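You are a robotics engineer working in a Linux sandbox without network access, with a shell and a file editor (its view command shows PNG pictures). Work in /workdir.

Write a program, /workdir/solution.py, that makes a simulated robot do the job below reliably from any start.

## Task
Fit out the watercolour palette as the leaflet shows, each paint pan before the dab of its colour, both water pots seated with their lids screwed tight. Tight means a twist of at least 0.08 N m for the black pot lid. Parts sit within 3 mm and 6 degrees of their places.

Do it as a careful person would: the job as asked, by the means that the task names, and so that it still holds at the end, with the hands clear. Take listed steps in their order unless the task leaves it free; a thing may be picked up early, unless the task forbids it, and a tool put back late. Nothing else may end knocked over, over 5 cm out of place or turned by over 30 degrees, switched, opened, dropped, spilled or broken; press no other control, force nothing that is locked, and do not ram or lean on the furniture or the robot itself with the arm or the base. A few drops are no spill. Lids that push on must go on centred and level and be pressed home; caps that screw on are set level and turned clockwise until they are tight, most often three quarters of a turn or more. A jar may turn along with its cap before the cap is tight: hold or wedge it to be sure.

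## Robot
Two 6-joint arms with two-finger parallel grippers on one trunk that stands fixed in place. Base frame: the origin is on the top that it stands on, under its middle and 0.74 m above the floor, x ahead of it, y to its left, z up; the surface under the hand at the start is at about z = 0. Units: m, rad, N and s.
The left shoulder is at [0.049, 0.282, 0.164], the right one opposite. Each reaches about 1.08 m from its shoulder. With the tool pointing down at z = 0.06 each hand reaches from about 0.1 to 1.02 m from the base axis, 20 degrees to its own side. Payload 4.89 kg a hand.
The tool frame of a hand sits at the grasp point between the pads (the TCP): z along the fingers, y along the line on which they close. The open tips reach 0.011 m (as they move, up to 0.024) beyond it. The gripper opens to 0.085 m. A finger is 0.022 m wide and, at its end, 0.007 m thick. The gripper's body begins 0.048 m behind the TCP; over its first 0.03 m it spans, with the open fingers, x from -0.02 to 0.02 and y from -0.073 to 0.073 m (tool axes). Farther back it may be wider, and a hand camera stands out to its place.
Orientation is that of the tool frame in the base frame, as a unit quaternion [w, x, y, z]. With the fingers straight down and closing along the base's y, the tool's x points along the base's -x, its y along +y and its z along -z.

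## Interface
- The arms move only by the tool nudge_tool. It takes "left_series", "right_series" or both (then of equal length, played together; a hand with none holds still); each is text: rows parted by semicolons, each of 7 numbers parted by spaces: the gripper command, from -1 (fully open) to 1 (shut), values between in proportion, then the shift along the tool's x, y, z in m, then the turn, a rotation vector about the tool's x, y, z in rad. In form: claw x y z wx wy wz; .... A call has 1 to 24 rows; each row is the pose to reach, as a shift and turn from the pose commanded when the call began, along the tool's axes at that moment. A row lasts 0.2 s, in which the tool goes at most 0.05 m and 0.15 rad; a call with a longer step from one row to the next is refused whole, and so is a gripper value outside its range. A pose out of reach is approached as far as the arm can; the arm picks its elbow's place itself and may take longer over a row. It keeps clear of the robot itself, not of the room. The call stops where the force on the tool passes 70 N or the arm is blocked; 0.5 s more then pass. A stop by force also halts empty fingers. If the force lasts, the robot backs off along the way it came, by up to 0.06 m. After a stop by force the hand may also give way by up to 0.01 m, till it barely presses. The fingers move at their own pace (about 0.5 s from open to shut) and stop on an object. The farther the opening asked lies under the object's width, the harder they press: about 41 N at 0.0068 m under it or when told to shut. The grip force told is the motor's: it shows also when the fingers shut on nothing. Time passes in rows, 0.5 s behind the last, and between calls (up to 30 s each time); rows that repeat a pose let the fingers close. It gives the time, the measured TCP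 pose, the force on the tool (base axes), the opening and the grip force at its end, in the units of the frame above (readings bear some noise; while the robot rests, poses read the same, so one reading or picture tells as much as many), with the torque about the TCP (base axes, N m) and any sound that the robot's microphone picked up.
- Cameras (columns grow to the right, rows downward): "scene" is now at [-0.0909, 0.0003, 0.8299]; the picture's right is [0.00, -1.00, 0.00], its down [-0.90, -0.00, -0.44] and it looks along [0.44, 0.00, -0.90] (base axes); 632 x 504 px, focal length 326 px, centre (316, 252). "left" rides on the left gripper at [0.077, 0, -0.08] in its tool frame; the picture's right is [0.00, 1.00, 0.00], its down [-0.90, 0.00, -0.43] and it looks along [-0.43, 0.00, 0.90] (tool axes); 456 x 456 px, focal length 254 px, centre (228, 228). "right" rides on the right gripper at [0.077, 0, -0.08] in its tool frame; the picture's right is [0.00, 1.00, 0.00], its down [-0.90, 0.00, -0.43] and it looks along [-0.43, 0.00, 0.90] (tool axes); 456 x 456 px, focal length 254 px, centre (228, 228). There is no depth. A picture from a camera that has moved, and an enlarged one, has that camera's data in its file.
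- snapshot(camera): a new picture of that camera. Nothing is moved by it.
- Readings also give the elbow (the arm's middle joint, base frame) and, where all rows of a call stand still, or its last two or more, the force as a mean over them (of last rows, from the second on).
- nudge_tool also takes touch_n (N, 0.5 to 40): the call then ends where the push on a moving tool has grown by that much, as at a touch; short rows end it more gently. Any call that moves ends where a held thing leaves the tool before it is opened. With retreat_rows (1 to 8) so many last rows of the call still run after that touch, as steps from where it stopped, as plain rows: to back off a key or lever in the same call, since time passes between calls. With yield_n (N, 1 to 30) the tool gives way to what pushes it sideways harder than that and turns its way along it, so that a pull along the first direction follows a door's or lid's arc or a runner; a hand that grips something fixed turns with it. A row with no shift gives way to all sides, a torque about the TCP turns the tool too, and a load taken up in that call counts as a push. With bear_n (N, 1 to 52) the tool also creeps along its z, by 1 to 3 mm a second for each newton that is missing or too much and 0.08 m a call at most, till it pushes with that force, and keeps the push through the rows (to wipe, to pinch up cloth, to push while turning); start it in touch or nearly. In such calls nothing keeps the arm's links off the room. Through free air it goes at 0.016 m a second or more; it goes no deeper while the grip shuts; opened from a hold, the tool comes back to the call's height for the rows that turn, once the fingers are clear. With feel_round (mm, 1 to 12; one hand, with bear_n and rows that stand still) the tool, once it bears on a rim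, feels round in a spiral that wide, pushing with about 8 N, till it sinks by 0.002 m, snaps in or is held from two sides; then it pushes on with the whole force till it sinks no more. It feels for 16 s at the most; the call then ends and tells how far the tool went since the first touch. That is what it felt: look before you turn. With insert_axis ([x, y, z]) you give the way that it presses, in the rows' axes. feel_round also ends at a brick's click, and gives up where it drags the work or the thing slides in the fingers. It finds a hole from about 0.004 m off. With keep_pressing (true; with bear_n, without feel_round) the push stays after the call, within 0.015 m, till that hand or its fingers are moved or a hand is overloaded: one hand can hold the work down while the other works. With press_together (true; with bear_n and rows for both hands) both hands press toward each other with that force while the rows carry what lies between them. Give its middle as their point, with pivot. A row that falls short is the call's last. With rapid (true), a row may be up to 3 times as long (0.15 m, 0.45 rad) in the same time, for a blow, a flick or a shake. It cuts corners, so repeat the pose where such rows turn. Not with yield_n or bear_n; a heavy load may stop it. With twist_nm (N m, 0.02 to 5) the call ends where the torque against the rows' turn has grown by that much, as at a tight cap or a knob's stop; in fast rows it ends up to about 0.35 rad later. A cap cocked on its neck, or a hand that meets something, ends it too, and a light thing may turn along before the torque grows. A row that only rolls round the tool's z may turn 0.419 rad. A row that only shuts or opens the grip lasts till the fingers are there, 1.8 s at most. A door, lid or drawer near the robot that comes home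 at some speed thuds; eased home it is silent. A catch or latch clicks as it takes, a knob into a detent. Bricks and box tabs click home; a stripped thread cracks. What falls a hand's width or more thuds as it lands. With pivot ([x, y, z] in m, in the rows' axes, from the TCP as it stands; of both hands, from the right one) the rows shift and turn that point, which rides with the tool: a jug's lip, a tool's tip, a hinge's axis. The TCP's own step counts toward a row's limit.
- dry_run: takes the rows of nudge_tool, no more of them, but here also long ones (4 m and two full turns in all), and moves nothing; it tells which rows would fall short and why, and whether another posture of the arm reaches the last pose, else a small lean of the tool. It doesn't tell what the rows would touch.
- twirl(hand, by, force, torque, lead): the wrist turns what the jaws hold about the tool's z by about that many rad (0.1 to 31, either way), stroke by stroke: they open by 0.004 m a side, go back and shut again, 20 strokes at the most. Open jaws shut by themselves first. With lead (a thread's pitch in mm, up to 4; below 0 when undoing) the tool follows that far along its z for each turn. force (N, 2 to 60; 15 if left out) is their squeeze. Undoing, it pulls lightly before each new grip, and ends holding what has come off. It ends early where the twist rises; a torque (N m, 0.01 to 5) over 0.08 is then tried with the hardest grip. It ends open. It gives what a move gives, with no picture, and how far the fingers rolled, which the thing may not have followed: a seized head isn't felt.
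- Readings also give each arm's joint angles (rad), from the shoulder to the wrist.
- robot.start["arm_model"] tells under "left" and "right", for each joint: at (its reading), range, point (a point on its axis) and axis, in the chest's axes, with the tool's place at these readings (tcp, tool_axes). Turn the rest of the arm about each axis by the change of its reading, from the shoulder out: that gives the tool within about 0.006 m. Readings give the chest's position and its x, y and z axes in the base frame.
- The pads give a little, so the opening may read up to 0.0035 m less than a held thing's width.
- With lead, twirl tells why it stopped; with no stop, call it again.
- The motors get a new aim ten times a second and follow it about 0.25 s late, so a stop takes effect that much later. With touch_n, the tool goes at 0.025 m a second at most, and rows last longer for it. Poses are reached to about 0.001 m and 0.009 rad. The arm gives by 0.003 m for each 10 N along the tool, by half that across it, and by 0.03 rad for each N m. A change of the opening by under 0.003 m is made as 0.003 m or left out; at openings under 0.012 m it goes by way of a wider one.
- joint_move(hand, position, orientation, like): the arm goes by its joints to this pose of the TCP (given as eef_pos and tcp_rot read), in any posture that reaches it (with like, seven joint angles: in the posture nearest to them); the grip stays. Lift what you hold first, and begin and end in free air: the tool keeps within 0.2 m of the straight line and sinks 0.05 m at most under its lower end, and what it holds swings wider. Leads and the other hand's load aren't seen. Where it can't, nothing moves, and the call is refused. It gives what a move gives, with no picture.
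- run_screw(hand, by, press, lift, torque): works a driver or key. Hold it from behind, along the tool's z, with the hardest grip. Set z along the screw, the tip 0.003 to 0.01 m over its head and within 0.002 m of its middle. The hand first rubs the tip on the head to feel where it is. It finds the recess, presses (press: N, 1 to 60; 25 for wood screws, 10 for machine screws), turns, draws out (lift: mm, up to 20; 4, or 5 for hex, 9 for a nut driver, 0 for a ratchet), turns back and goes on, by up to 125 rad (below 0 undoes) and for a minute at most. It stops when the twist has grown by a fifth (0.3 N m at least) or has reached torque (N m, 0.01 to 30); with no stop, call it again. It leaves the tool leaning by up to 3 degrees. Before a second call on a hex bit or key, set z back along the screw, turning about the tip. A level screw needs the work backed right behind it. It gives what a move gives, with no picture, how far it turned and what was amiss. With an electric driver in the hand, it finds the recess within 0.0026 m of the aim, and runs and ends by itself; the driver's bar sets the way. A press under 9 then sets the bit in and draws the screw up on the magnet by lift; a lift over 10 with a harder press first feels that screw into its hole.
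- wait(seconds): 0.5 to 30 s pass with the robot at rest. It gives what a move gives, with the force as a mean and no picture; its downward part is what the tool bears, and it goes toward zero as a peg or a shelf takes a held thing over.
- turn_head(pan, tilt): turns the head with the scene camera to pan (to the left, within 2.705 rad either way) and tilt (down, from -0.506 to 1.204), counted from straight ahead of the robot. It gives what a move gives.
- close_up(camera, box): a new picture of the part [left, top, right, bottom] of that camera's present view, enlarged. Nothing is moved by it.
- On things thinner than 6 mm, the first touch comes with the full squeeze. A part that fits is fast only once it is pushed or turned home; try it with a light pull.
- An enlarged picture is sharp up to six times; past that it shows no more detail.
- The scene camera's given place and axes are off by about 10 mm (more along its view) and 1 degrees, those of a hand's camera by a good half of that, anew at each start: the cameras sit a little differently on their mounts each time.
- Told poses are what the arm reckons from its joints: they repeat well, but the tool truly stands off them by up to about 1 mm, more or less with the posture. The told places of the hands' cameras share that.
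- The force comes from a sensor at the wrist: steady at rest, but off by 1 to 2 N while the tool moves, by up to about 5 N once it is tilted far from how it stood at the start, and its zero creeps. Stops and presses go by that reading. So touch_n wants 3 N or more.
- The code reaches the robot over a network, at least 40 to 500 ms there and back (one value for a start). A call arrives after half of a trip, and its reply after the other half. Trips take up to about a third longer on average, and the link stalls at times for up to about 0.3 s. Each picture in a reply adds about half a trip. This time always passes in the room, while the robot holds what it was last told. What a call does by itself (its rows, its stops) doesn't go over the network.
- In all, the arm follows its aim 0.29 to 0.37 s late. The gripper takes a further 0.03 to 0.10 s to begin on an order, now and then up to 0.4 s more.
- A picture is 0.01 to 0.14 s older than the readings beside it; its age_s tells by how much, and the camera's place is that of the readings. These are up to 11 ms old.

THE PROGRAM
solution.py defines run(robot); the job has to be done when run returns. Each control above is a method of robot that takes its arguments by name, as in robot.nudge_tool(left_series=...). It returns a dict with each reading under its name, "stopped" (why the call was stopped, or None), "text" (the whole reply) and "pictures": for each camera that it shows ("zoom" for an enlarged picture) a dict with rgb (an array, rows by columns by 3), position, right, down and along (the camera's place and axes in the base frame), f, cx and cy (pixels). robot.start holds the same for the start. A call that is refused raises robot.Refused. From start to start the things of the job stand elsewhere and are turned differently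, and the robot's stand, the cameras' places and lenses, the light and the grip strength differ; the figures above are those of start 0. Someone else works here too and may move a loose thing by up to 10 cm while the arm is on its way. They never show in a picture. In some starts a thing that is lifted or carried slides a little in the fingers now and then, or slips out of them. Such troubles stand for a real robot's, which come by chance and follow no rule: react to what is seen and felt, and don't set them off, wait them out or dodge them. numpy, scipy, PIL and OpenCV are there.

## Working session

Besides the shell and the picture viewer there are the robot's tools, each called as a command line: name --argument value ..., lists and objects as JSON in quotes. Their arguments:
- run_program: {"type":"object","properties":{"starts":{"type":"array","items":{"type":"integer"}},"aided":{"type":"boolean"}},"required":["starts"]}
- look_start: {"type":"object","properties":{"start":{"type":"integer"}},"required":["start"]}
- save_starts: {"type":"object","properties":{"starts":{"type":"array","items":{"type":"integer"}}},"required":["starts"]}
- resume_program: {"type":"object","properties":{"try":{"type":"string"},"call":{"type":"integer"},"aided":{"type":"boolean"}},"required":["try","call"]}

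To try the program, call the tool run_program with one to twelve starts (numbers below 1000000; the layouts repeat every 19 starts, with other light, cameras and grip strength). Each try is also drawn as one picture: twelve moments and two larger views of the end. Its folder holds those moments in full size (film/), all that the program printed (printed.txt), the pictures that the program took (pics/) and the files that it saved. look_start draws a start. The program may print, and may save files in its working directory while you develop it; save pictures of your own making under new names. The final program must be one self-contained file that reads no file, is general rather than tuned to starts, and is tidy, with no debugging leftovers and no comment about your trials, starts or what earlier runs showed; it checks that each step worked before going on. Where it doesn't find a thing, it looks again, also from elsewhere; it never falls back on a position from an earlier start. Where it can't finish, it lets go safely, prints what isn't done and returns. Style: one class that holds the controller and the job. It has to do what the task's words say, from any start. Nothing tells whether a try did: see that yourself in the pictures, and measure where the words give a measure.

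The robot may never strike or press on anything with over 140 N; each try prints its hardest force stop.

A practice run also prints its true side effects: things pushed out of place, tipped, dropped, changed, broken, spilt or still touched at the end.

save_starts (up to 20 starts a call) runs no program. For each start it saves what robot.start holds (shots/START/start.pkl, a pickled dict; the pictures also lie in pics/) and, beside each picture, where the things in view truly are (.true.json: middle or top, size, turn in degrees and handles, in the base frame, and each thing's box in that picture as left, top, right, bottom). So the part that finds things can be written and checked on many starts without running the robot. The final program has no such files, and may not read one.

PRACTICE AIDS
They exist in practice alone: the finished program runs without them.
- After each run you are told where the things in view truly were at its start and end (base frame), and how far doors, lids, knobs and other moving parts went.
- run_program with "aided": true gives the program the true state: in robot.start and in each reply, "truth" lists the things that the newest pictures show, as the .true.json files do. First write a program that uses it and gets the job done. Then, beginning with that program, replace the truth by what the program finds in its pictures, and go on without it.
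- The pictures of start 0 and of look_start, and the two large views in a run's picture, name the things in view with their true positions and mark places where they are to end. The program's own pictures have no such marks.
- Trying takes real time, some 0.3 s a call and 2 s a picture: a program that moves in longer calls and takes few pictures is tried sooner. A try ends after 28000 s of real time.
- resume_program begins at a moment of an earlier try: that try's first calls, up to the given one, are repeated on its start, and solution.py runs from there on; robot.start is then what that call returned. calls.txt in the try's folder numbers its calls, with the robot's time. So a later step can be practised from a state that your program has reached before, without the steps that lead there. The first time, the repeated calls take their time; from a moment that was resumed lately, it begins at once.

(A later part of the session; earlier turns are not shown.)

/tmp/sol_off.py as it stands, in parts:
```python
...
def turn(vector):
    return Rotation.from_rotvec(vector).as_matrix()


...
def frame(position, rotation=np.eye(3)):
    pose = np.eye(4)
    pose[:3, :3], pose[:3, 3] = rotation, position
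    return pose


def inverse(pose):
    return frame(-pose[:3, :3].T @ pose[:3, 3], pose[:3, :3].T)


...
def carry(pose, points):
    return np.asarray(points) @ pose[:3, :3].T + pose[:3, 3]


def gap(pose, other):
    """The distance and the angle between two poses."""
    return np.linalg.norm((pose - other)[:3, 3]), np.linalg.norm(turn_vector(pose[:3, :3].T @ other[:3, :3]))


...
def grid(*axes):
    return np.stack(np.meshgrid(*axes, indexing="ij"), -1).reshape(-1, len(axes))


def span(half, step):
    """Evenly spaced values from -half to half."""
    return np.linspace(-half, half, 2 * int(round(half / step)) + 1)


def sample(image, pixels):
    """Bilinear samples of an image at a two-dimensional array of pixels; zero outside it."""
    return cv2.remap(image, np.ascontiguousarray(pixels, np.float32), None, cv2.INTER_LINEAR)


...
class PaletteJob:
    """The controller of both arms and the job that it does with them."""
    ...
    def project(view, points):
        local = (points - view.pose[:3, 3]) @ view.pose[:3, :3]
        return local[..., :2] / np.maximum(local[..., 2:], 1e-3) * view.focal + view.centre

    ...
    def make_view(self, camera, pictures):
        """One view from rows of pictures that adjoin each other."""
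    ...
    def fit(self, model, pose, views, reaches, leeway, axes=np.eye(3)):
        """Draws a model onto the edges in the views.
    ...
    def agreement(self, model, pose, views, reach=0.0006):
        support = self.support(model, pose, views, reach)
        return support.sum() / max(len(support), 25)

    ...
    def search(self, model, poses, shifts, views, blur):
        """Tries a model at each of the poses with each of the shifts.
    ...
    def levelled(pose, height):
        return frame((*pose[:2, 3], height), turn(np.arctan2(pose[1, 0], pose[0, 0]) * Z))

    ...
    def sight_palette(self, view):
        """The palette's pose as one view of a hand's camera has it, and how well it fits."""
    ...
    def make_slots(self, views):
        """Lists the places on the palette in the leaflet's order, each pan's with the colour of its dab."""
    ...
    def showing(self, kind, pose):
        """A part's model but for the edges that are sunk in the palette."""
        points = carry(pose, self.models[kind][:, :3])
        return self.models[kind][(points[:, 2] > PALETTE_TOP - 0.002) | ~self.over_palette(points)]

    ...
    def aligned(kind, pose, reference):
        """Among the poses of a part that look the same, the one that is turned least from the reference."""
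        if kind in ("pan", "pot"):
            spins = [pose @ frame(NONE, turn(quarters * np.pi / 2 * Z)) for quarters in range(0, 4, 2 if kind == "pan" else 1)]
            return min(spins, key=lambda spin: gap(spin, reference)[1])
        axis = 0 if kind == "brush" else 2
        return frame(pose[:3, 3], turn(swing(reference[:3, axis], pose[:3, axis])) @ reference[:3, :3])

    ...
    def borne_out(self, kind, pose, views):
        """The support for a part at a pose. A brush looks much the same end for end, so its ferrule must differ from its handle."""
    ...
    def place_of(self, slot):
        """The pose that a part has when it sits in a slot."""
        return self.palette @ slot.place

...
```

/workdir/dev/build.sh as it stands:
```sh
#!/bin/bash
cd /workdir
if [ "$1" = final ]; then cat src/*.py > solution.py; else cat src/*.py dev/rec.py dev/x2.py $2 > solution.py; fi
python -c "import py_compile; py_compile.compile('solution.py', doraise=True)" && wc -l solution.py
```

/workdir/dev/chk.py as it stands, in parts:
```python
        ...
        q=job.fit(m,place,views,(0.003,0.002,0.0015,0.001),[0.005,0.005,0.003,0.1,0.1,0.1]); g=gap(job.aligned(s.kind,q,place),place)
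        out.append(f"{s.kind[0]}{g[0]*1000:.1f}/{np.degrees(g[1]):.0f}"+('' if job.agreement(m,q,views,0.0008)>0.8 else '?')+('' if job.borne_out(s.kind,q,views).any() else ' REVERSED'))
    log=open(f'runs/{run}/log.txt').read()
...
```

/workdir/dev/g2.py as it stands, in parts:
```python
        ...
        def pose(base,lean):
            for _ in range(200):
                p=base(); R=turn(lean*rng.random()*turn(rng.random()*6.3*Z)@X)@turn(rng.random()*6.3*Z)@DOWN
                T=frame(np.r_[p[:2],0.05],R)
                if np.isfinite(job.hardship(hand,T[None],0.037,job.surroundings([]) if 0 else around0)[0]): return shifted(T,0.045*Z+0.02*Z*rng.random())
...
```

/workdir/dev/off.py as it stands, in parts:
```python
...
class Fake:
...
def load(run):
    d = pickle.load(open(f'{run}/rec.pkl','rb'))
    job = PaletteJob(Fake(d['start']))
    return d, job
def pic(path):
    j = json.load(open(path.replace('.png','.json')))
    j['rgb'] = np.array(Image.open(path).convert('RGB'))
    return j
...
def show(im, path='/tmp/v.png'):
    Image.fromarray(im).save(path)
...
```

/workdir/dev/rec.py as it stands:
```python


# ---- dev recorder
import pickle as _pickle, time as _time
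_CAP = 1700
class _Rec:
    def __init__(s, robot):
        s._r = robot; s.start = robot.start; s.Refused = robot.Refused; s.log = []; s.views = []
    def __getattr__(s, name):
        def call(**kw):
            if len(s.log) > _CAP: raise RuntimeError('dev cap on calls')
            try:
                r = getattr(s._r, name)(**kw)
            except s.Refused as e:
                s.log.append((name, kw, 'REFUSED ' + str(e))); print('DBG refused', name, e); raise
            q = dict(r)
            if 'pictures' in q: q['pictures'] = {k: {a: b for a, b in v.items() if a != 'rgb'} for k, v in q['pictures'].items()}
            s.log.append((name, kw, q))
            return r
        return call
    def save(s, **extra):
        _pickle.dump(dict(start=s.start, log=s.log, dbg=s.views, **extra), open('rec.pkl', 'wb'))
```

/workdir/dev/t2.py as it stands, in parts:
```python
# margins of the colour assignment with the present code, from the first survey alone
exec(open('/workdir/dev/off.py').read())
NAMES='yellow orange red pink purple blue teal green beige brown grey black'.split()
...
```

View /workdir/runs/029_start1009/film.png

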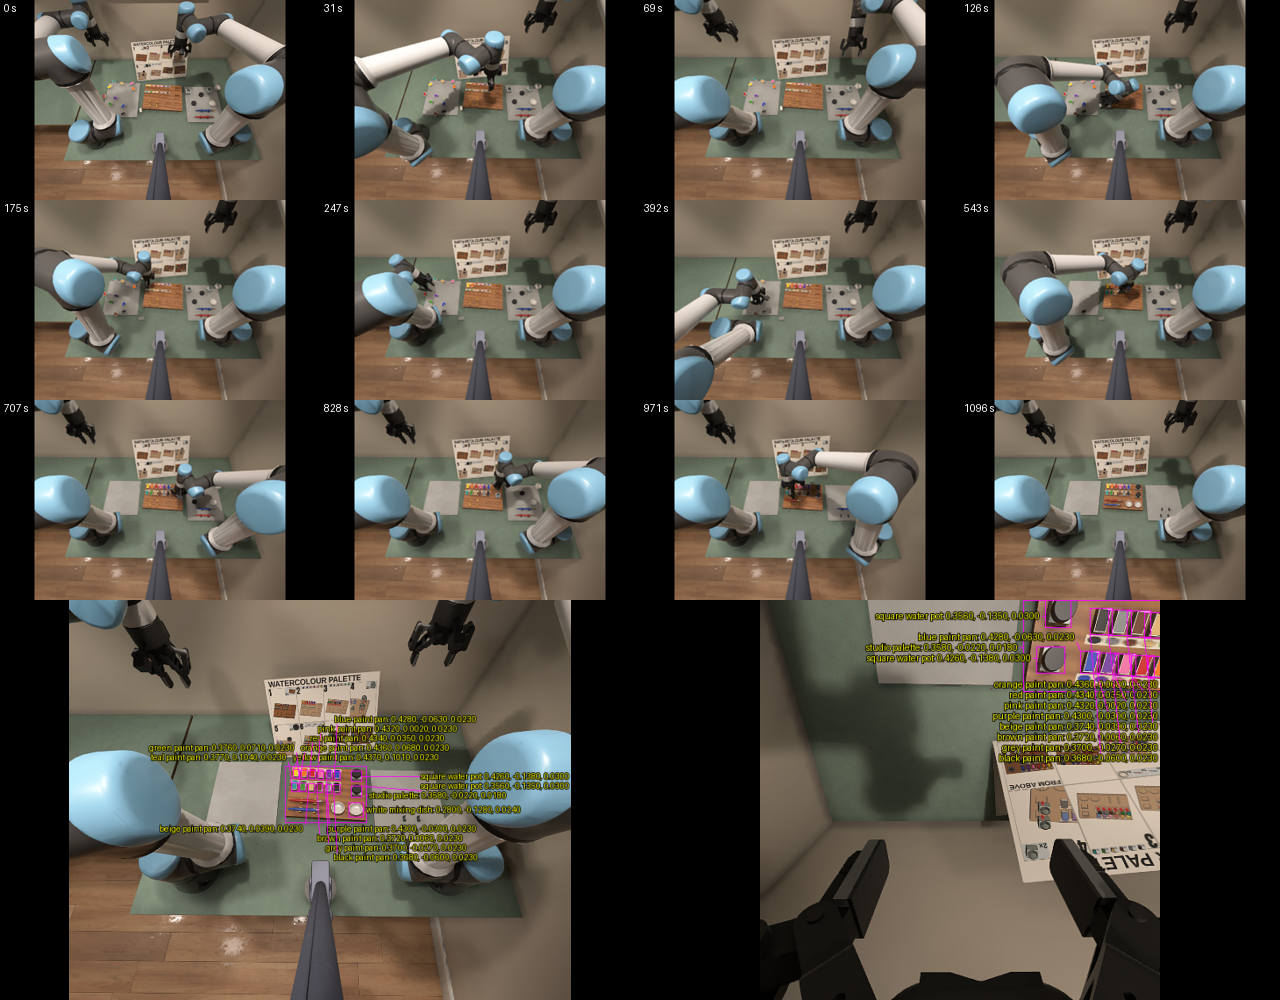

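```bash
cd /workdir && export OMP_NUM_THREADS=1 OPENBLAS_NUM_THREADS=1 && cat > dev/chk2.py <<'E'
# end-state check of clean runs from their last three tiled views
exec(open('/workdir/dev/off.py').read())
d0, _ = load('runs/028_start138'); tops=[]
for run in sys.argv[1:]:
    job=PaletteJob(Fake(d0['start'])); job.palette=np.eye(4); job.make_slots([])
    z=sorted(glob.glob(run+'/pics/*_zoom.png'),key=lambda f:int(os.path.basename(f).split('_')[0]))[-12:]
    P=[pic(f) for f in z]
    views=[job.make_view('scene',[P[k:k+2],P[k+2:k+4]]) for k in (0,4,8)]
    o=np.array([v.pose[:3,3] for v in views]); 
    v=views[0]; ray=v.pose[:3,:3]@np.r_[(np.array(v.image.shape[1::-1])/2-v.centre)/v.focal,1]; mid=v.pose[:3,3]+ray*(0.02-v.pose[2,3])/ray[2]
    M=job.models['palette']
    c=job.search(M,[frame(mid,turn(y*Z)) for y in np.radians(np.arange(0,360,2))],grid(span(0.036,0.003),span(0.036,0.003),[0]),[v],0.002)[0]
    job.palette=c; sc=[]
    seen=[job.sight_palette(v) for v in views]; pal=job.levelled(seen[0][0],0.02)
    for v,(p,s) in zip(views,seen):
        p=job.fit(M,p,[v],(0.001,0.0007,0.0005),[1,1,1,0.03,0.03,1]); v.pose=pal@inverse(p)@v.pose; sc.append(round(float(s),2))
    job.palette=pal; out=[]; pans=[]
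    for s in job.slots:
        if s.kind=='pot': continue
        place=job.place_of(s); m=job.showing(s.kind,place)
        q=job.fit(m,place,views,(0.003,0.002,0.0015,0.001) if s.kind!='pan' else (0.002,0.0015,0.001),[0.005,0.005,0.003,0.1,0.1,0.1]); g=gap(job.aligned(s.kind,q,place),place)
        flag=('' if job.agreement(m,q,views,0.0008)>0.75 else '?')+('' if job.borne_out(s.kind,q,views).any() else ' REVERSED')
        if s.kind=='pan': pans.append((g[0]*1000,np.degrees(g[1])))
        else: out.append(f"{s.kind[0]}{g[0]*1000:.1f}/{np.degrees(g[1]):.0f}"+(f"(z{(q-place)[2,3]*1000:+.1f})" if s.kind=='lid' else '')+flag)
    print(run[5:],sc,'pans %.1f/%.0f'%tuple(np.max(pans,0)),*out,open(run+'/printed.txt').read().strip())
    xs,ys=np.meshgrid(np.linspace(-0.165,0.165,440),np.linspace(0.125,-0.125,333))
    v=min(views,key=lambda v:np.linalg.norm((v.pose-pal)[:2,3]))
    im=np.clip(sample(v.image,job.project(v,carry(pal,np.dstack([xs,ys,0*xs+0.006])))),0,255).astype(np.uint8)
    cv2.putText(im,run.split('start')[1],(5,18),0,0.6,(255,255,0),2); tops.append(im)
while len(tops)%4: tops.append(tops[0]*0)
show(np.vstack([np.hstack(tops[i:i+4]) for i in range(0,len(tops),4)]))
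E
python dev/chk2.py runs/029_*
```

```text
029_start1000 [0.96, 0.98, 0.98] pans 0.7/1 l0.2/1(z+0.2) l0.2/1(z-0.1) b0.7/0 b1.0/0 d1.4/0 d1.3/0 The palette is fitted out.
029_start1001 [0.98, 0.92, 0.95] pans 0.6/1 l0.6/1(z+0.5) l0.8/1(z+0.7) b0.7/0 b0.8/0 d1.4/0 d1.5/0 The palette is fitted out.
029_start1002 [0.88, 0.96, 0.98] pans 0.6/1 l0.1/1(z+0.0) l0.2/1(z+0.2) b1.1/0 b0.7/0 d1.3/0 d1.3/0 The palette is fitted out.
029_start1003 [0.9, 0.97, 0.98] pans 0.6/1 l0.2/1(z+0.1) l0.7/1(z+0.6) b1.2/0 b1.9/0 d1.2/0 d1.3/0 The palette is fitted out.
029_start1004 [0.97, 0.97, 0.96] pans 0.5/1 l0.3/1(z+0.3) l0.7/1(z+0.6) b1.0/0 b0.5/0 d1.3/0 d1.3/0 The palette is fitted out.
029_start1005 [0.96, 0.97, 0.93] pans 0.6/1 l0.5/1(z-0.4) l0.7/0(z+0.5) b1.6/0 b0.5/0 d1.4/0 d1.3/0 The palette is fitted out.
029_start1006 [0.89, 0.96, 0.98] pans 0.6/2 l0.3/1(z-0.2) l0.2/1(z+0.2) b0.4/0 b1.1/0 d1.3/0 d1.1/0 The palette is fitted out.
029_start1007 [0.87, 0.95, 0.98] pans 0.6/1 l0.1/1(z+0.0) l0.3/1(z+0.3) b0.7/0 b0.6/0 d1.3/0 d1.2/0 The palette is fitted out.
029_start1008 [0.94, 0.97, 0.97] pans 0.6/1 l0.3/1(z+0.1) l0.2/1(z-0.2) b1.1/0 b0.5/0 d1.6/0 d1.3/0 The palette is fitted out.
029_start1009 [0.97, 0.98, 0.98] pans 0.6/1 l0.2/1(z+0.2) l0.2/1(z-0.1) b1.1/0 b1.4/0 d1.5/0 d1.3/0 The palette is fitted out.
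```

View /tmp/v.png

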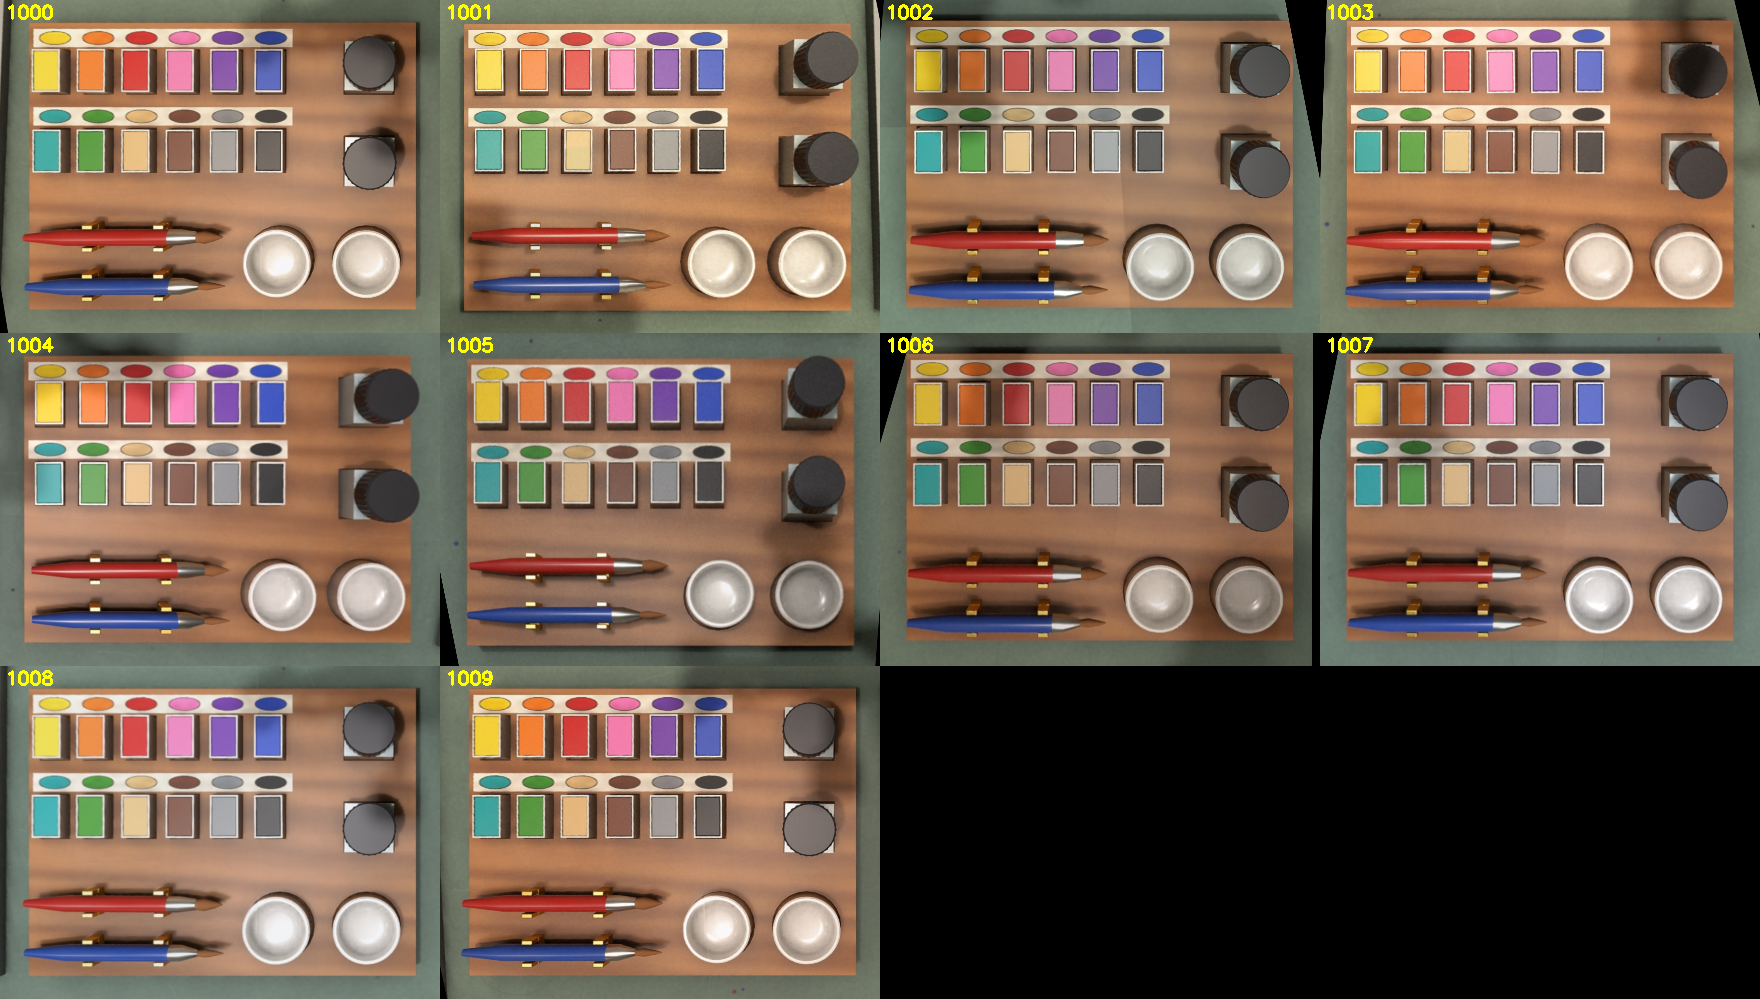

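```bash
cd /workdir && dev/build.sh
```

```text
1890 solution.py
```

run_program --starts '[150,151,152,153,154,155,156,157,158,159,160,161]' --aided true

```text
start 150: the program ran to its end; ended at 898 s after 718 calls; force stops 0; side effects: none; picture: runs/030_start150/film.png
truly, at the start (base frame, m): studio palette middle [0.325, 0.005, 0.018], turned -2.0 degrees; yellow paint pan middle [0.388, 0.244, 0.017], turned -98.0 degrees; orange paint pan middle [0.325, 0.195, 0.017], turned -151.0 degrees; red paint pan middle [0.278, 0.441, 0.011], turned 68.0 degrees; pink paint pan middle [0.214, 0.421, 0.017], turned -89.0 degrees; purple paint pan middle [0.44, 0.413, 0.015], turned 129.0 degrees; blue paint pan middle [0.243, 0.245, 0.017], turned -175.0 degrees; teal paint pan middle [0.268, 0.342, 0.017], turned -77.0 degrees; green paint pan middle [0.203, 0.176, 0.017], turned 179.0 degrees; beige paint pan middle [0.395, 0.322, 0.017], turned 114.0 degrees; brown paint pan middle [0.331, 0.265, 0.017], turned 54.0 degrees; grey paint pan middle [0.491, 0.411, 0.015], turned -14.0 degrees; black paint pan middle [0.243, 0.168, 0.017], turned -163.0 degrees; square water pot middle [0.431, -0.364, 0.028], turned 6.0 degrees; white mixing dish middle [0.438, -0.439, 0.018], turned 25.0 degrees; square water pot middle [0.376, -0.32, 0.028], turned -14.0 degrees
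truly, at the end (base frame, m): studio palette middle [0.32, 0.003, 0.018], turned -3.0 degrees; yellow paint pan middle [0.197, 0.081, 0.023], turned 177.0 degrees; orange paint pan middle [0.23, 0.079, 0.023], turned 177.0 degrees; red paint pan middle [0.263, 0.078, 0.023], turned -3.0 degrees; pink paint pan middle [0.296, 0.076, 0.023], turned 177.0 degrees; purple paint pan middle [0.328, 0.075, 0.023], turned -3.0 degrees; blue paint pan middle [0.361, 0.073, 0.023], turned 177.0 degrees; teal paint pan middle [0.194, 0.021, 0.023], turned -3.0 degrees; green paint pan middle [0.227, 0.02, 0.023], turned 177.0 degrees; beige paint pan middle [0.26, 0.018, 0.023], turned 177.0 degrees; brown paint pan middle [0.292, 0.016, 0.023], turned -3.0 degrees; grey paint pan middle [0.325, 0.015, 0.023], turned -3.0 degrees; black paint pan middle [0.358, 0.013, 0.023], turned 177.0 degrees; square water pot middle [0.433, 0.001, 0.03], turned -3.0 degrees; white mixing dish middle [0.361, -0.071, 0.024], turned 87.0 degrees; square water pot middle [0.436, 0.071, 0.03], turned -3.0 degrees
tries [3, 2, 2, 3, 2, 2, 2, 2, 2, 2, 2, 2, 2, 3, 2, 2, 2, 2, 2, 2]
The palette is fitted out.
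cpu 53

start 151: the program ran to its end; ended at 1026 s after 705 calls; force stops 0; side effects: none; picture: runs/030_start151/film.png
truly, at the start (base frame, m): studio palette middle [0.25, 0.066, 0.018], turned -170.0 degrees; yellow paint pan middle [0.373, 0.451, 0.017], turned -1.0 degrees; orange paint pan middle [0.212, 0.26, 0.013], turned -62.0 degrees; red paint pan middle [0.479, 0.53, 0.017], turned -121.0 degrees; pink paint pan middle [0.368, 0.371, 0.017], turned -66.0 degrees; purple paint pan middle [0.255, 0.403, 0.017], turned -11.0 degrees; teal paint pan middle [0.358, 0.512, 0.017], turned -47.0 degrees; green paint pan middle [0.476, 0.369, 0.017], turned 136.0 degrees; beige paint pan middle [0.491, 0.427, 0.017], turned 40.0 degrees; grey paint pan middle [0.308, 0.478, 0.017], turned -86.0 degrees; black paint pan middle [0.485, 0.307, 0.017], turned -72.0 degrees; square water pot middle [0.426, -0.257, 0.028], turned 52.0 degrees; white mixing dish middle [0.471, -0.322, 0.018], turned 67.0 degrees; square water pot middle [0.284, -0.178, 0.028], turned -9.0 degrees; white mixing dish middle [0.332, -0.337, 0.018], turned 19.0 degrees; red watercolour brush middle [0.206, -0.296, 0.023], turned -70.0 degrees
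truly, at the end (base frame, m): studio palette middle [0.249, 0.066, 0.018], turned -170.0 degrees; yellow paint pan middle [0.387, 0.017, 0.023], turned 10.0 degrees; orange paint pan middle [0.355, 0.011, 0.023], turned 10.0 degrees; red paint pan middle [0.322, 0.006, 0.023], turned -170.0 degrees; pink paint pan middle [0.29, 0.0, 0.023], turned 10.0 degrees; purple paint pan middle [0.257, -0.005, 0.023], turned 10.0 degrees; blue paint pan middle [0.225, -0.011, 0.023], turned 10.0 degrees; teal paint pan middle [0.377, 0.076, 0.023], turned 10.0 degrees; green paint pan middle [0.345, 0.07, 0.023], turned -170.0 degrees; beige paint pan middle [0.312, 0.065, 0.023], turned 10.0 degrees; brown paint pan middle [0.28, 0.059, 0.023], turned 10.0 degrees; grey paint pan middle [0.247, 0.054, 0.023], turned -170.0 degrees; black paint pan middle [0.215, 0.048, 0.023], turned 10.0 degrees; square water pot middle [0.139, 0.043, 0.03], turned -81.0 degrees; white mixing dish middle [0.129, 0.119, 0.024], turned 145.0 degrees; square water pot middle [0.151, -0.026, 0.03], turned 99.0 degrees
tries [2, 3, 2, 2, 2, 2, 2, 2, 2, 2, 2, 2, 2, 3, 2, 2, 2, 2, 2, 2]
The palette is fitted out.
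cpu 67

start 152: the program ran to its end; ended at 999 s after 811 calls; force stops 0; side effects: none; picture: runs/030_start152/film.png
truly, at the start (base frame, m): studio palette middle [0.296, -0.021, 0.018], turned -174.0 degrees; yellow paint pan middle [0.353, 0.374, 0.017], turned -118.0 degrees; orange paint pan middle [0.455, 0.185, 0.017], turned 30.0 degrees; red paint pan middle [0.281, 0.209, 0.017], turned 8.0 degrees; pink paint pan middle [0.425, 0.276, 0.017], turned 28.0 degrees; purple paint pan middle [0.246, 0.387, 0.017], turned -178.0 degrees; blue paint pan middle [0.331, 0.221, 0.017], turned 43.0 degrees; teal paint pan middle [0.391, 0.204, 0.017], turned -132.0 degrees; green paint pan middle [0.194, 0.221, 0.017], turned -22.0 degrees; beige paint pan middle [0.513, 0.404, 0.011], turned 23.0 degrees; brown paint pan middle [0.357, 0.424, 0.017], turned -111.0 degrees; grey paint pan middle [0.199, 0.316, 0.017], turned -105.0 degrees; square water pot middle [0.474, -0.238, 0.028], turned -103.0 degrees; white mixing dish middle [0.49, -0.45, 0.018], turned -117.0 degrees; square water pot middle [0.473, -0.311, 0.028], turned 56.0 degrees; white mixing dish middle [0.365, -0.453, 0.018], turned -170.0 degrees
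truly, at the end (base frame, m): studio palette middle [0.297, -0.021, 0.018], turned -174.0 degrees; yellow paint pan middle [0.431, -0.08, 0.023], turned -174.0 degrees; orange paint pan middle [0.398, -0.083, 0.023], turned 6.0 degrees; red paint pan middle [0.365, -0.086, 0.023], turned 6.0 degrees; pink paint pan middle [0.332, -0.09, 0.023], turned 6.0 degrees; purple paint pan middle [0.299, -0.092, 0.023], turned 6.0 degrees; blue paint pan middle [0.266, -0.096, 0.023], turned 5.0 degrees; teal paint pan middle [0.425, -0.021, 0.023], turned -174.0 degrees; green paint pan middle [0.392, -0.024, 0.023], turned 5.0 degrees; beige paint pan middle [0.36, -0.027, 0.023], turned -175.0 degrees; brown paint pan middle [0.326, -0.03, 0.023], turned -175.0 degrees; grey paint pan middle [0.294, -0.033, 0.023], turned 6.0 degrees; black paint pan middle [0.261, -0.036, 0.023], turned -174.0 degrees; square water pot middle [0.192, -0.105, 0.03], turned -85.0 degrees; white mixing dish middle [0.181, 0.041, 0.024], turned -24.0 degrees; square water pot middle [0.186, -0.035, 0.03], turned -176.0 degrees
tries [4, 2, 2, 2, 3, 2, 2, 2, 2, 2, 3, 6, 2, 2, 2, 2, 2, 2, 2, 2]
The palette is fitted out.
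cpu 61

start 153: the program ran to its end; ended at 1098 s after 703 calls; force stops 0; side effects: none; picture: runs/030_start153/film.png
truly, at the start (base frame, m): studio palette middle [0.318, -0.015, 0.018], turned -90.0 degrees; yellow paint pan middle [0.49, 0.411, 0.017], turned -97.0 degrees; orange paint pan middle [0.406, 0.144, 0.011], turned 149.0 degrees; pink paint pan middle [0.449, 0.358, 0.017], turned 175.0 degrees; purple paint pan middle [0.355, 0.357, 0.017], turned -120.0 degrees; blue paint pan middle [0.435, 0.229, 0.017], turned -177.0 degrees; teal paint pan middle [0.209, 0.167, 0.017], turned 57.0 degrees; green paint pan middle [0.395, 0.273, 0.017], turned -101.0 degrees; beige paint pan middle [0.31, 0.422, 0.017], turned -161.0 degrees; brown paint pan middle [0.427, 0.435, 0.012], turned 91.0 degrees; grey paint pan middle [0.276, 0.166, 0.017], turned -100.0 degrees; black paint pan middle [0.269, 0.229, 0.017], turned 166.0 degrees; square water pot middle [0.416, -0.236, 0.028], turned -73.0 degrees; white mixing dish middle [0.498, -0.399, 0.015], turned -71.0 degrees; square water pot middle [0.455, -0.314, 0.028], turned -18.0 degrees; white mixing dish middle [0.358, -0.463, 0.017], turned -133.0 degrees
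truly, at the end (base frame, m): studio palette middle [0.316, -0.015, 0.018], turned -89.0 degrees; yellow paint pan middle [0.387, 0.113, 0.023], turned 91.0 degrees; orange paint pan middle [0.387, 0.081, 0.023], turned 91.0 degrees; red paint pan middle [0.387, 0.048, 0.023], turned 91.0 degrees; pink paint pan middle [0.388, 0.014, 0.023], turned 91.0 degrees; purple paint pan middle [0.388, -0.019, 0.023], turned 91.0 degrees; blue paint pan middle [0.388, -0.051, 0.023], turned 91.0 degrees; teal paint pan middle [0.327, 0.113, 0.023], turned 90.0 degrees; green paint pan middle [0.327, 0.08, 0.023], turned 90.0 degrees; beige paint pan middle [0.327, 0.047, 0.023], turned 90.0 degrees; brown paint pan middle [0.328, 0.014, 0.023], turned -89.0 degrees; grey paint pan middle [0.327, -0.019, 0.023], turned -89.0 degrees; black paint pan middle [0.328, -0.052, 0.023], turned 90.0 degrees; square water pot middle [0.391, -0.126, 0.03], turned -90.0 degrees; white mixing dish middle [0.245, -0.125, 0.024], turned -7.0 degrees; square water pot middle [0.321, -0.127, 0.03], turned -1.0 degrees
tries [4, 2, 3, 2, 2, 2, 2, 2, 2, 2, 2, 2, 2, 2, 2, 2, 2, 2, 2, 2]
The palette is fitted out.
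cpu 62

start 154: the program ran to its end; ended at 876 s after 659 calls; force stops 0; side effects: none; picture: runs/030_start154/film.png
truly, at the start (base frame, m): studio palette middle [0.366, -0.023, 0.018], turned -94.0 degrees; yellow paint pan middle [0.459, 0.407, 0.017], turned 44.0 degrees; orange paint pan middle [0.439, 0.212, 0.017], turned -79.0 degrees; red paint pan middle [0.373, 0.434, 0.013], turned 120.0 degrees; pink paint pan middle [0.491, 0.23, 0.017], turned -141.0 degrees; purple paint pan middle [0.355, 0.344, 0.017], turned 163.0 degrees; blue paint pan middle [0.286, 0.274, 0.017], turned -116.0 degrees; teal paint pan middle [0.512, 0.383, 0.014], turned -49.0 degrees; green paint pan middle [0.303, 0.373, 0.017], turned -22.0 degrees; beige paint pan middle [0.492, 0.312, 0.017], turned -34.0 degrees; brown paint pan middle [0.206, 0.321, 0.017], turned 149.0 degrees; grey paint pan middle [0.254, 0.142, 0.011], turned -35.0 degrees; black paint pan middle [0.226, 0.266, 0.017], turned 23.0 degrees; square water pot middle [0.407, -0.223, 0.028], turned 92.0 degrees; white mixing dish middle [0.452, -0.465, 0.017], turned -20.0 degrees; square water pot middle [0.414, -0.387, 0.028], turned -65.0 degrees
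truly, at the end (base frame, m): studio palette middle [0.366, -0.023, 0.018], turned -94.0 degrees; yellow paint pan middle [0.446, 0.1, 0.023], turned -94.0 degrees; orange paint pan middle [0.444, 0.067, 0.023], turned -94.0 degrees; red paint pan middle [0.442, 0.034, 0.023], turned -94.0 degrees; pink paint pan middle [0.44, 0.001, 0.023], turned 86.0 degrees; purple paint pan middle [0.437, -0.032, 0.023], turned 86.0 degrees; blue paint pan middle [0.435, -0.064, 0.023], turned 86.0 degrees; teal paint pan middle [0.387, 0.104, 0.023], turned -94.0 degrees; green paint pan middle [0.384, 0.071, 0.023], turned -94.0 degrees; beige paint pan middle [0.382, 0.038, 0.023], turned -94.0 degrees; brown paint pan middle [0.38, 0.005, 0.023], turned 86.0 degrees; grey paint pan middle [0.378, -0.028, 0.023], turned -94.0 degrees; black paint pan middle [0.375, -0.06, 0.023], turned -94.0 degrees; square water pot middle [0.432, -0.14, 0.03], turned 85.0 degrees; white mixing dish middle [0.286, -0.128, 0.024], turned 94.0 degrees; square water pot middle [0.362, -0.135, 0.03], turned -95.0 degrees
tries [3, 2, 2, 2, 2, 2, 2, 2, 2, 2, 2, 2, 2, 2, 2, 2, 2, 2, 2, 2]
The palette is fitted out.
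cpu 55

start 155: the program ran to its end; ended at 991 s after 686 calls; force stops 0; side effects: none; picture: runs/030_start155/film.png
truly, at the start (base frame, m): studio palette middle [0.358, 0.022, 0.018], turned -179.0 degrees; yellow paint pan middle [0.449, 0.433, 0.014], turned -19.0 degrees; orange paint pan middle [0.327, 0.222, 0.017], turned 39.0 degrees; red paint pan middle [0.192, 0.223, 0.012], turned 5.0 degrees; pink paint pan middle [0.321, 0.366, 0.017], turned 146.0 degrees; purple paint pan middle [0.407, 0.363, 0.017], turned 93.0 degrees; blue paint pan middle [0.344, 0.438, 0.011], turned -84.0 degrees; teal paint pan middle [0.517, 0.306, 0.011], turned -9.0 degrees; green paint pan middle [0.195, 0.341, 0.014], turned -122.0 degrees; beige paint pan middle [0.331, 0.281, 0.017], turned 48.0 degrees; brown paint pan middle [0.357, 0.168, 0.017], turned -128.0 degrees; grey paint pan middle [0.472, 0.367, 0.017], turned -90.0 degrees; black paint pan middle [0.251, 0.269, 0.017], turned 83.0 degrees; square water pot middle [0.428, -0.236, 0.028], turned -80.0 degrees; white mixing dish middle [0.488, -0.421, 0.015], turned -100.0 degrees; square water pot middle [0.367, -0.313, 0.028], turned 75.0 degrees
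truly, at the end (base frame, m): studio palette middle [0.357, 0.02, 0.018], turned -178.0 degrees; yellow paint pan middle [0.487, -0.048, 0.023], turned 2.0 degrees; orange paint pan middle [0.454, -0.049, 0.023], turned 2.0 degrees; red paint pan middle [0.421, -0.05, 0.023], turned 2.0 degrees; pink paint pan middle [0.388, -0.051, 0.023], turned -178.0 degrees; purple paint pan middle [0.355, -0.052, 0.023], turned 2.0 degrees; blue paint pan middle [0.322, -0.053, 0.023], turned -178.0 degrees; teal paint pan middle [0.485, 0.012, 0.023], turned 2.0 degrees; green paint pan middle [0.452, 0.011, 0.023], turned 2.0 degrees; beige paint pan middle [0.419, 0.01, 0.023], turned 2.0 degrees; brown paint pan middle [0.386, 0.009, 0.023], turned -178.0 degrees; grey paint pan middle [0.353, 0.008, 0.023], turned -178.0 degrees; black paint pan middle [0.32, 0.007, 0.023], turned 2.0 degrees; square water pot middle [0.247, -0.058, 0.03], turned -88.0 degrees; white mixing dish middle [0.311, 0.09, 0.024], turned -41.0 degrees; square water pot middle [0.245, 0.012, 0.03], turned -178.0 degrees
tries [2, 2, 3, 2, 2, 2, 2, 4, 2, 2, 2, 2, 2, 2, 2, 2, 2, 2, 2, 2]
The palette is fitted out.
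cpu 56

start 156: the program ran to its end; ended at 924 s after 679 calls; force stops 0; side effects: none; picture: runs/030_start156/film.png
truly, at the start (base frame, m): studio palette middle [0.326, -0.018, 0.018], turned -89.0 degrees; yellow paint pan middle [0.311, 0.194, 0.017], turned -81.0 degrees; orange paint pan middle [0.48, 0.382, 0.017], turned 134.0 degrees; red paint pan middle [0.214, 0.175, 0.017], turned 32.0 degrees; pink paint pan middle [0.379, 0.318, 0.017], turned -105.0 degrees; blue paint pan middle [0.449, 0.284, 0.017], turned 91.0 degrees; teal paint pan middle [0.315, 0.317, 0.017], turned 168.0 degrees; green paint pan middle [0.433, 0.166, 0.017], turned 81.0 degrees; beige paint pan middle [0.381, 0.268, 0.017], turned 106.0 degrees; brown paint pan middle [0.426, 0.356, 0.017], turned -18.0 degrees; black paint pan middle [0.37, 0.168, 0.017], turned -70.0 degrees; square water pot middle [0.294, -0.226, 0.028], turned -132.0 degrees; white mixing dish middle [0.505, -0.42, 0.018], turned 147.0 degrees; square water pot middle [0.488, -0.314, 0.028], turned -76.0 degrees; white mixing dish middle [0.356, -0.38, 0.018], turned -124.0 degrees; red watercolour brush middle [0.24, -0.334, 0.023], turned -89.0 degrees
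truly, at the end (base frame, m): studio palette middle [0.325, -0.02, 0.018], turned -89.0 degrees; yellow paint pan middle [0.395, 0.11, 0.023], turned -89.0 degrees; orange paint pan middle [0.396, 0.077, 0.023], turned 91.0 degrees; red paint pan middle [0.396, 0.044, 0.023], turned -89.0 degrees; pink paint pan middle [0.397, 0.011, 0.023], turned 91.0 degrees; purple paint pan middle [0.397, -0.022, 0.023], turned 91.0 degrees; blue paint pan middle [0.398, -0.055, 0.023], turned 91.0 degrees; teal paint pan middle [0.335, 0.109, 0.023], turned 91.0 degrees; green paint pan middle [0.336, 0.076, 0.023], turned 91.0 degrees; beige paint pan middle [0.336, 0.043, 0.023], turned 91.0 degrees; brown paint pan middle [0.337, 0.01, 0.023], turned -89.0 degrees; grey paint pan middle [0.337, -0.023, 0.023], turned 91.0 degrees; black paint pan middle [0.338, -0.056, 0.023], turned -89.0 degrees; square water pot middle [0.401, -0.13, 0.03], turned -180.0 degrees; white mixing dish middle [0.255, -0.131, 0.024], turned -153.0 degrees; square water pot middle [0.331, -0.132, 0.03], turned -90.0 degrees
tries [2, 2, 2, 2, 2, 2, 2, 2, 2, 2, 3, 2, 2, 2, 2, 2, 2, 2, 2, 2]
The palette is fitted out.
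cpu 49

start 157: the program ran to its end; ended at 928 s after 689 calls; force stops 0; side effects: none; picture: runs/030_start157/film.png
truly, at the start (base frame, m): studio palette middle [0.29, -0.022, 0.018], turned -86.0 degrees; yellow paint pan middle [0.479, 0.174, 0.017], turned 128.0 degrees; orange paint pan middle [0.484, 0.269, 0.017], turned 168.0 degrees; red paint pan middle [0.38, 0.402, 0.017], turned 88.0 degrees; pink paint pan middle [0.463, 0.42, 0.017], turned 167.0 degrees; purple paint pan middle [0.347, 0.254, 0.017], turned 88.0 degrees; teal paint pan middle [0.289, 0.267, 0.017], turned 161.0 degrees; green paint pan middle [0.42, 0.148, 0.008], turned 89.0 degrees; beige paint pan middle [0.363, 0.342, 0.017], turned -36.0 degrees; brown paint pan middle [0.317, 0.17, 0.017], turned -132.0 degrees; grey paint pan middle [0.526, 0.403, 0.011], turned 162.0 degrees; black paint pan middle [0.428, 0.361, 0.017], turned -95.0 degrees; square water pot middle [0.451, -0.338, 0.028], turned 80.0 degrees; white mixing dish middle [0.465, -0.439, 0.017], turned -45.0 degrees; square water pot middle [0.325, -0.335, 0.028], turned -75.0 degrees; white mixing dish middle [0.213, -0.461, 0.018], turned 50.0 degrees
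truly, at the end (base frame, m): studio palette middle [0.289, -0.02, 0.018], turned -86.0 degrees; yellow paint pan middle [0.351, 0.113, 0.023], turned 94.0 degrees; orange paint pan middle [0.354, 0.08, 0.023], turned 94.0 degrees; red paint pan middle [0.356, 0.047, 0.023], turned -86.0 degrees; pink paint pan middle [0.358, 0.014, 0.023], turned 94.0 degrees; purple paint pan middle [0.361, -0.019, 0.023], turned 94.0 degrees; blue paint pan middle [0.363, -0.052, 0.023], turned 94.0 degrees; teal paint pan middle [0.291, 0.108, 0.023], turned 94.0 degrees; green paint pan middle [0.294, 0.076, 0.023], turned 95.0 degrees; beige paint pan middle [0.296, 0.042, 0.023], turned -86.0 degrees; brown paint pan middle [0.299, 0.01, 0.023], turned 94.0 degrees; grey paint pan middle [0.301, -0.023, 0.023], turned 94.0 degrees; black paint pan middle [0.304, -0.056, 0.023], turned 94.0 degrees; square water pot middle [0.302, -0.131, 0.03], turned 93.0 degrees; white mixing dish middle [0.226, -0.135, 0.024], turned 26.0 degrees; square water pot middle [0.371, -0.126, 0.03], turned -87.0 degrees
tries [3, 2, 2, 2, 2, 3, 2, 2, 2, 2, 2, 2, 2, 2, 2, 2, 2, 2, 2, 2]
The palette is fitted out.
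cpu 52

start 158: the program ran to its end; ended at 964 s after 685 calls; force stops 0; side effects: none; picture: runs/030_start158/film.png
truly, at the start (base frame, m): studio palette middle [0.301, 0.028, 0.018], turned -91.0 degrees; yellow paint pan middle [0.456, 0.388, 0.017], turned -107.0 degrees; orange paint pan middle [0.307, 0.216, 0.017], turned -154.0 degrees; red paint pan middle [0.41, 0.464, 0.017], turned 40.0 degrees; purple paint pan middle [0.412, 0.274, 0.017], turned 100.0 degrees; blue paint pan middle [0.319, 0.293, 0.017], turned -47.0 degrees; teal paint pan middle [0.442, 0.338, 0.017], turned -82.0 degrees; brown paint pan middle [0.364, 0.47, 0.017], turned 16.0 degrees; grey paint pan middle [0.444, 0.227, 0.017], turned -32.0 degrees; black paint pan middle [0.513, 0.359, 0.013], turned 35.0 degrees; square water pot middle [0.306, -0.193, 0.028], turned 13.0 degrees; white mixing dish middle [0.422, -0.372, 0.018], turned 23.0 degrees; square water pot middle [0.455, -0.274, 0.028], turned 30.0 degrees; white mixing dish middle [0.33, -0.386, 0.018], turned -140.0 degrees; red watercolour brush middle [0.204, -0.263, 0.023], turned -92.0 degrees; blue watercolour brush middle [0.253, -0.279, 0.023], turned -92.0 degrees
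truly, at the end (base frame, m): studio palette middle [0.301, 0.029, 0.018], turned -91.0 degrees; yellow paint pan middle [0.374, 0.156, 0.023], turned 89.0 degrees; orange paint pan middle [0.374, 0.123, 0.023], turned 90.0 degrees; red paint pan middle [0.374, 0.09, 0.023], turned -90.0 degrees; pink paint pan middle [0.373, 0.057, 0.023], turned 89.0 degrees; purple paint pan middle [0.373, 0.024, 0.023], turned 89.0 degrees; blue paint pan middle [0.373, -0.009, 0.023], turned -91.0 degrees; teal paint pan middle [0.314, 0.157, 0.023], turned 90.0 degrees; green paint pan middle [0.314, 0.124, 0.023], turned 89.0 degrees; beige paint pan middle [0.314, 0.091, 0.023], turned 89.0 degrees; brown paint pan middle [0.313, 0.058, 0.023], turned -90.0 degrees; grey paint pan middle [0.313, 0.025, 0.023], turned -91.0 degrees; black paint pan middle [0.313, -0.008, 0.023], turned -91.0 degrees; square water pot middle [0.374, -0.084, 0.03], turned -2.0 degrees; white mixing dish middle [0.229, -0.08, 0.024], turned 80.0 degrees; square water pot middle [0.304, -0.083, 0.03], turned -2.0 degrees
tries [3, 2, 2, 2, 2, 2, 2, 2, 2, 2, 2, 3, 2, 2, 2, 2, 2, 2, 2, 2]
The palette is fitted out.
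cpu 89

start 159: the program ran to its end; ended at 901 s after 691 calls; force stops 0; side effects: none; picture: runs/030_start159/film.png
truly, at the start (base frame, m): studio palette middle [0.306, -0.025, 0.018], turned -13.0 degrees; yellow paint pan middle [0.334, 0.377, 0.017], turned -79.0 degrees; orange paint pan middle [0.476, 0.24, 0.017], turned 122.0 degrees; red paint pan middle [0.476, 0.34, 0.017], turned 70.0 degrees; pink paint pan middle [0.482, 0.154, 0.011], turned -91.0 degrees; purple paint pan middle [0.345, 0.316, 0.017], turned -70.0 degrees; blue paint pan middle [0.315, 0.229, 0.017], turned -67.0 degrees; teal paint pan middle [0.45, 0.431, 0.014], turned 16.0 degrees; green paint pan middle [0.405, 0.345, 0.017], turned -88.0 degrees; beige paint pan middle [0.195, 0.306, 0.014], turned -52.0 degrees; brown paint pan middle [0.397, 0.424, 0.017], turned 77.0 degrees; grey paint pan middle [0.281, 0.419, 0.017], turned 106.0 degrees; black paint pan middle [0.4, 0.201, 0.017], turned -119.0 degrees; square water pot middle [0.399, -0.35, 0.028], turned 15.0 degrees; white mixing dish middle [0.481, -0.417, 0.018], turned -40.0 degrees; square water pot middle [0.46, -0.329, 0.028], turned 74.0 degrees
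truly, at the end (base frame, m): studio palette middle [0.306, -0.025, 0.018], turned -13.0 degrees; yellow paint pan middle [0.197, 0.074, 0.023], turned 167.0 degrees; orange paint pan middle [0.229, 0.066, 0.023], turned 167.0 degrees; red paint pan middle [0.261, 0.059, 0.023], turned -12.0 degrees; pink paint pan middle [0.293, 0.052, 0.023], turned -12.0 degrees; purple paint pan middle [0.326, 0.044, 0.023], turned -13.0 degrees; blue paint pan middle [0.358, 0.037, 0.023], turned -13.0 degrees; teal paint pan middle [0.184, 0.015, 0.023], turned -12.0 degrees; green paint pan middle [0.216, 0.008, 0.023], turned 167.0 degrees; beige paint pan middle [0.248, 0.001, 0.023], turned -13.0 degrees; brown paint pan middle [0.28, -0.007, 0.023], turned -12.0 degrees; grey paint pan middle [0.313, -0.014, 0.023], turned 167.0 degrees; black paint pan middle [0.344, -0.021, 0.023], turned 167.0 degrees; square water pot middle [0.416, -0.045, 0.03], turned -14.0 degrees; white mixing dish middle [0.333, -0.104, 0.024], turned 6.0 degrees; square water pot middle [0.431, 0.023, 0.03], turned 166.0 degrees
tries [2, 2, 2, 2, 2, 2, 2, 2, 4, 2, 3, 2, 2, 2, 2, 2, 2, 2, 2, 2]
The palette is fitted out.
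cpu 46

start 160: the program ran to its end; ended at 1258 s after 833 calls; force stops 0; side effects: none; picture: runs/030_start160/film.png
truly, at the start (base frame, m): studio palette middle [0.328, -0.011, 0.018], turned 176.0 degrees; yellow paint pan middle [0.322, 0.368, 0.017], turned -8.0 degrees; orange paint pan middle [0.417, 0.203, 0.017], turned 89.0 degrees; red paint pan middle [0.507, 0.311, 0.013], turned -32.0 degrees; pink paint pan middle [0.4, 0.425, 0.017], turned 141.0 degrees; purple paint pan middle [0.321, 0.422, 0.017], turned 101.0 degrees; blue paint pan middle [0.258, 0.41, 0.017], turned 110.0 degrees; teal paint pan middle [0.52, 0.269, 0.011], turned -32.0 degrees; green paint pan middle [0.19, 0.229, 0.014], turned 43.0 degrees; beige paint pan middle [0.295, 0.201, 0.017], turned 55.0 degrees; grey paint pan middle [0.392, 0.333, 0.017], turned -123.0 degrees; black paint pan middle [0.272, 0.254, 0.017], turned 93.0 degrees; square water pot middle [0.243, -0.193, 0.028], turned -100.0 degrees; white mixing dish middle [0.39, -0.185, 0.018], turned -180.0 degrees; square water pot middle [0.204, -0.399, 0.028], turned -77.0 degrees; white mixing dish middle [0.356, -0.353, 0.018], turned -176.0 degrees
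truly, at the end (base frame, m): studio palette middle [0.327, -0.012, 0.018], turned 176.0 degrees; yellow paint pan middle [0.45, -0.091, 0.023], turned -4.0 degrees; orange paint pan middle [0.417, -0.089, 0.023], turned 176.0 degrees; red paint pan middle [0.384, -0.087, 0.023], turned -4.0 degrees; pink paint pan middle [0.352, -0.085, 0.023], turned 176.0 degrees; purple paint pan middle [0.318, -0.083, 0.023], turned -4.0 degrees; blue paint pan middle [0.285, -0.081, 0.023], turned 176.0 degrees; teal paint pan middle [0.454, -0.031, 0.023], turned -3.0 degrees; green paint pan middle [0.421, -0.03, 0.023], turned 176.0 degrees; beige paint pan middle [0.388, -0.027, 0.023], turned -4.0 degrees; brown paint pan middle [0.355, -0.025, 0.023], turned -4.0 degrees; grey paint pan middle [0.322, -0.023, 0.023], turned 177.0 degrees; black paint pan middle [0.289, -0.022, 0.023], turned 176.0 degrees; square water pot middle [0.21, -0.079, 0.03], turned -95.0 degrees; white mixing dish middle [0.288, 0.062, 0.024], turned -154.0 degrees; square water pot middle [0.215, -0.009, 0.03], turned 175.0 degrees
tries [5, 2, 2, 2, 4, 4, 2, 5, 2, 3, 2, 2, 2, 2, 2, 2, 2, 2, 2, 2]
The palette is fitted out.
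cpu 71

start 161: the program ran to its end; ended at 876 s after 703 calls; force stops 0; side effects: none; picture: runs/030_start161/film.png
truly, at the start (base frame, m): studio palette middle [0.32, -0.029, 0.018], turned 167.0 degrees; yellow paint pan middle [0.265, 0.275, 0.017], turned -174.0 degrees; orange paint pan middle [0.389, 0.306, 0.017], turned -13.0 degrees; red paint pan middle [0.436, 0.359, 0.017], turned 173.0 degrees; pink paint pan middle [0.232, 0.198, 0.017], turned 139.0 degrees; purple paint pan middle [0.223, 0.383, 0.017], turned 78.0 degrees; blue paint pan middle [0.194, 0.325, 0.014], turned 128.0 degrees; teal paint pan middle [0.366, 0.172, 0.017], turned -47.0 degrees; green paint pan middle [0.396, 0.431, 0.014], turned 164.0 degrees; beige paint pan middle [0.324, 0.303, 0.017], turned -106.0 degrees; brown paint pan middle [0.281, 0.41, 0.017], turned -159.0 degrees; grey paint pan middle [0.451, 0.148, 0.008], turned -87.0 degrees; black paint pan middle [0.295, 0.368, 0.017], turned 88.0 degrees; square water pot middle [0.427, -0.381, 0.028], turned 111.0 degrees; white mixing dish middle [0.317, -0.255, 0.018], turned -102.0 degrees; square water pot middle [0.206, -0.214, 0.028], turned 8.0 degrees
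truly, at the end (base frame, m): studio palette middle [0.32, -0.03, 0.018], turned 167.0 degrees; yellow paint pan middle [0.429, -0.128, 0.023], turned 167.0 degrees; orange paint pan middle [0.397, -0.121, 0.023], turned -13.0 degrees; red paint pan middle [0.365, -0.113, 0.023], turned 168.0 degrees; pink paint pan middle [0.332, -0.106, 0.023], turned 168.0 degrees; purple paint pan middle [0.301, -0.099, 0.023], turned -13.0 degrees; blue paint pan middle [0.268, -0.092, 0.023], turned 168.0 degrees; teal paint pan middle [0.443, -0.069, 0.023], turned -12.0 degrees; green paint pan middle [0.41, -0.062, 0.023], turned 167.0 degrees; beige paint pan middle [0.378, -0.055, 0.023], turned 167.0 degrees; brown paint pan middle [0.346, -0.047, 0.023], turned 167.0 degrees; grey paint pan middle [0.313, -0.04, 0.023], turned -13.0 degrees; black paint pan middle [0.282, -0.033, 0.023], turned -13.0 degrees; square water pot middle [0.21, -0.009, 0.03], turned 167.0 degrees; white mixing dish middle [0.293, 0.05, 0.024], turned -52.0 degrees; square water pot middle [0.195, -0.077, 0.03], turned -14.0 degrees
tries [2, 2, 2, 2, 3, 4, 2, 2, 2, 3, 2, 2, 2, 2, 2, 2, 2, 2, 2, 2]
The palette is fitted out.
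cpu 56
```

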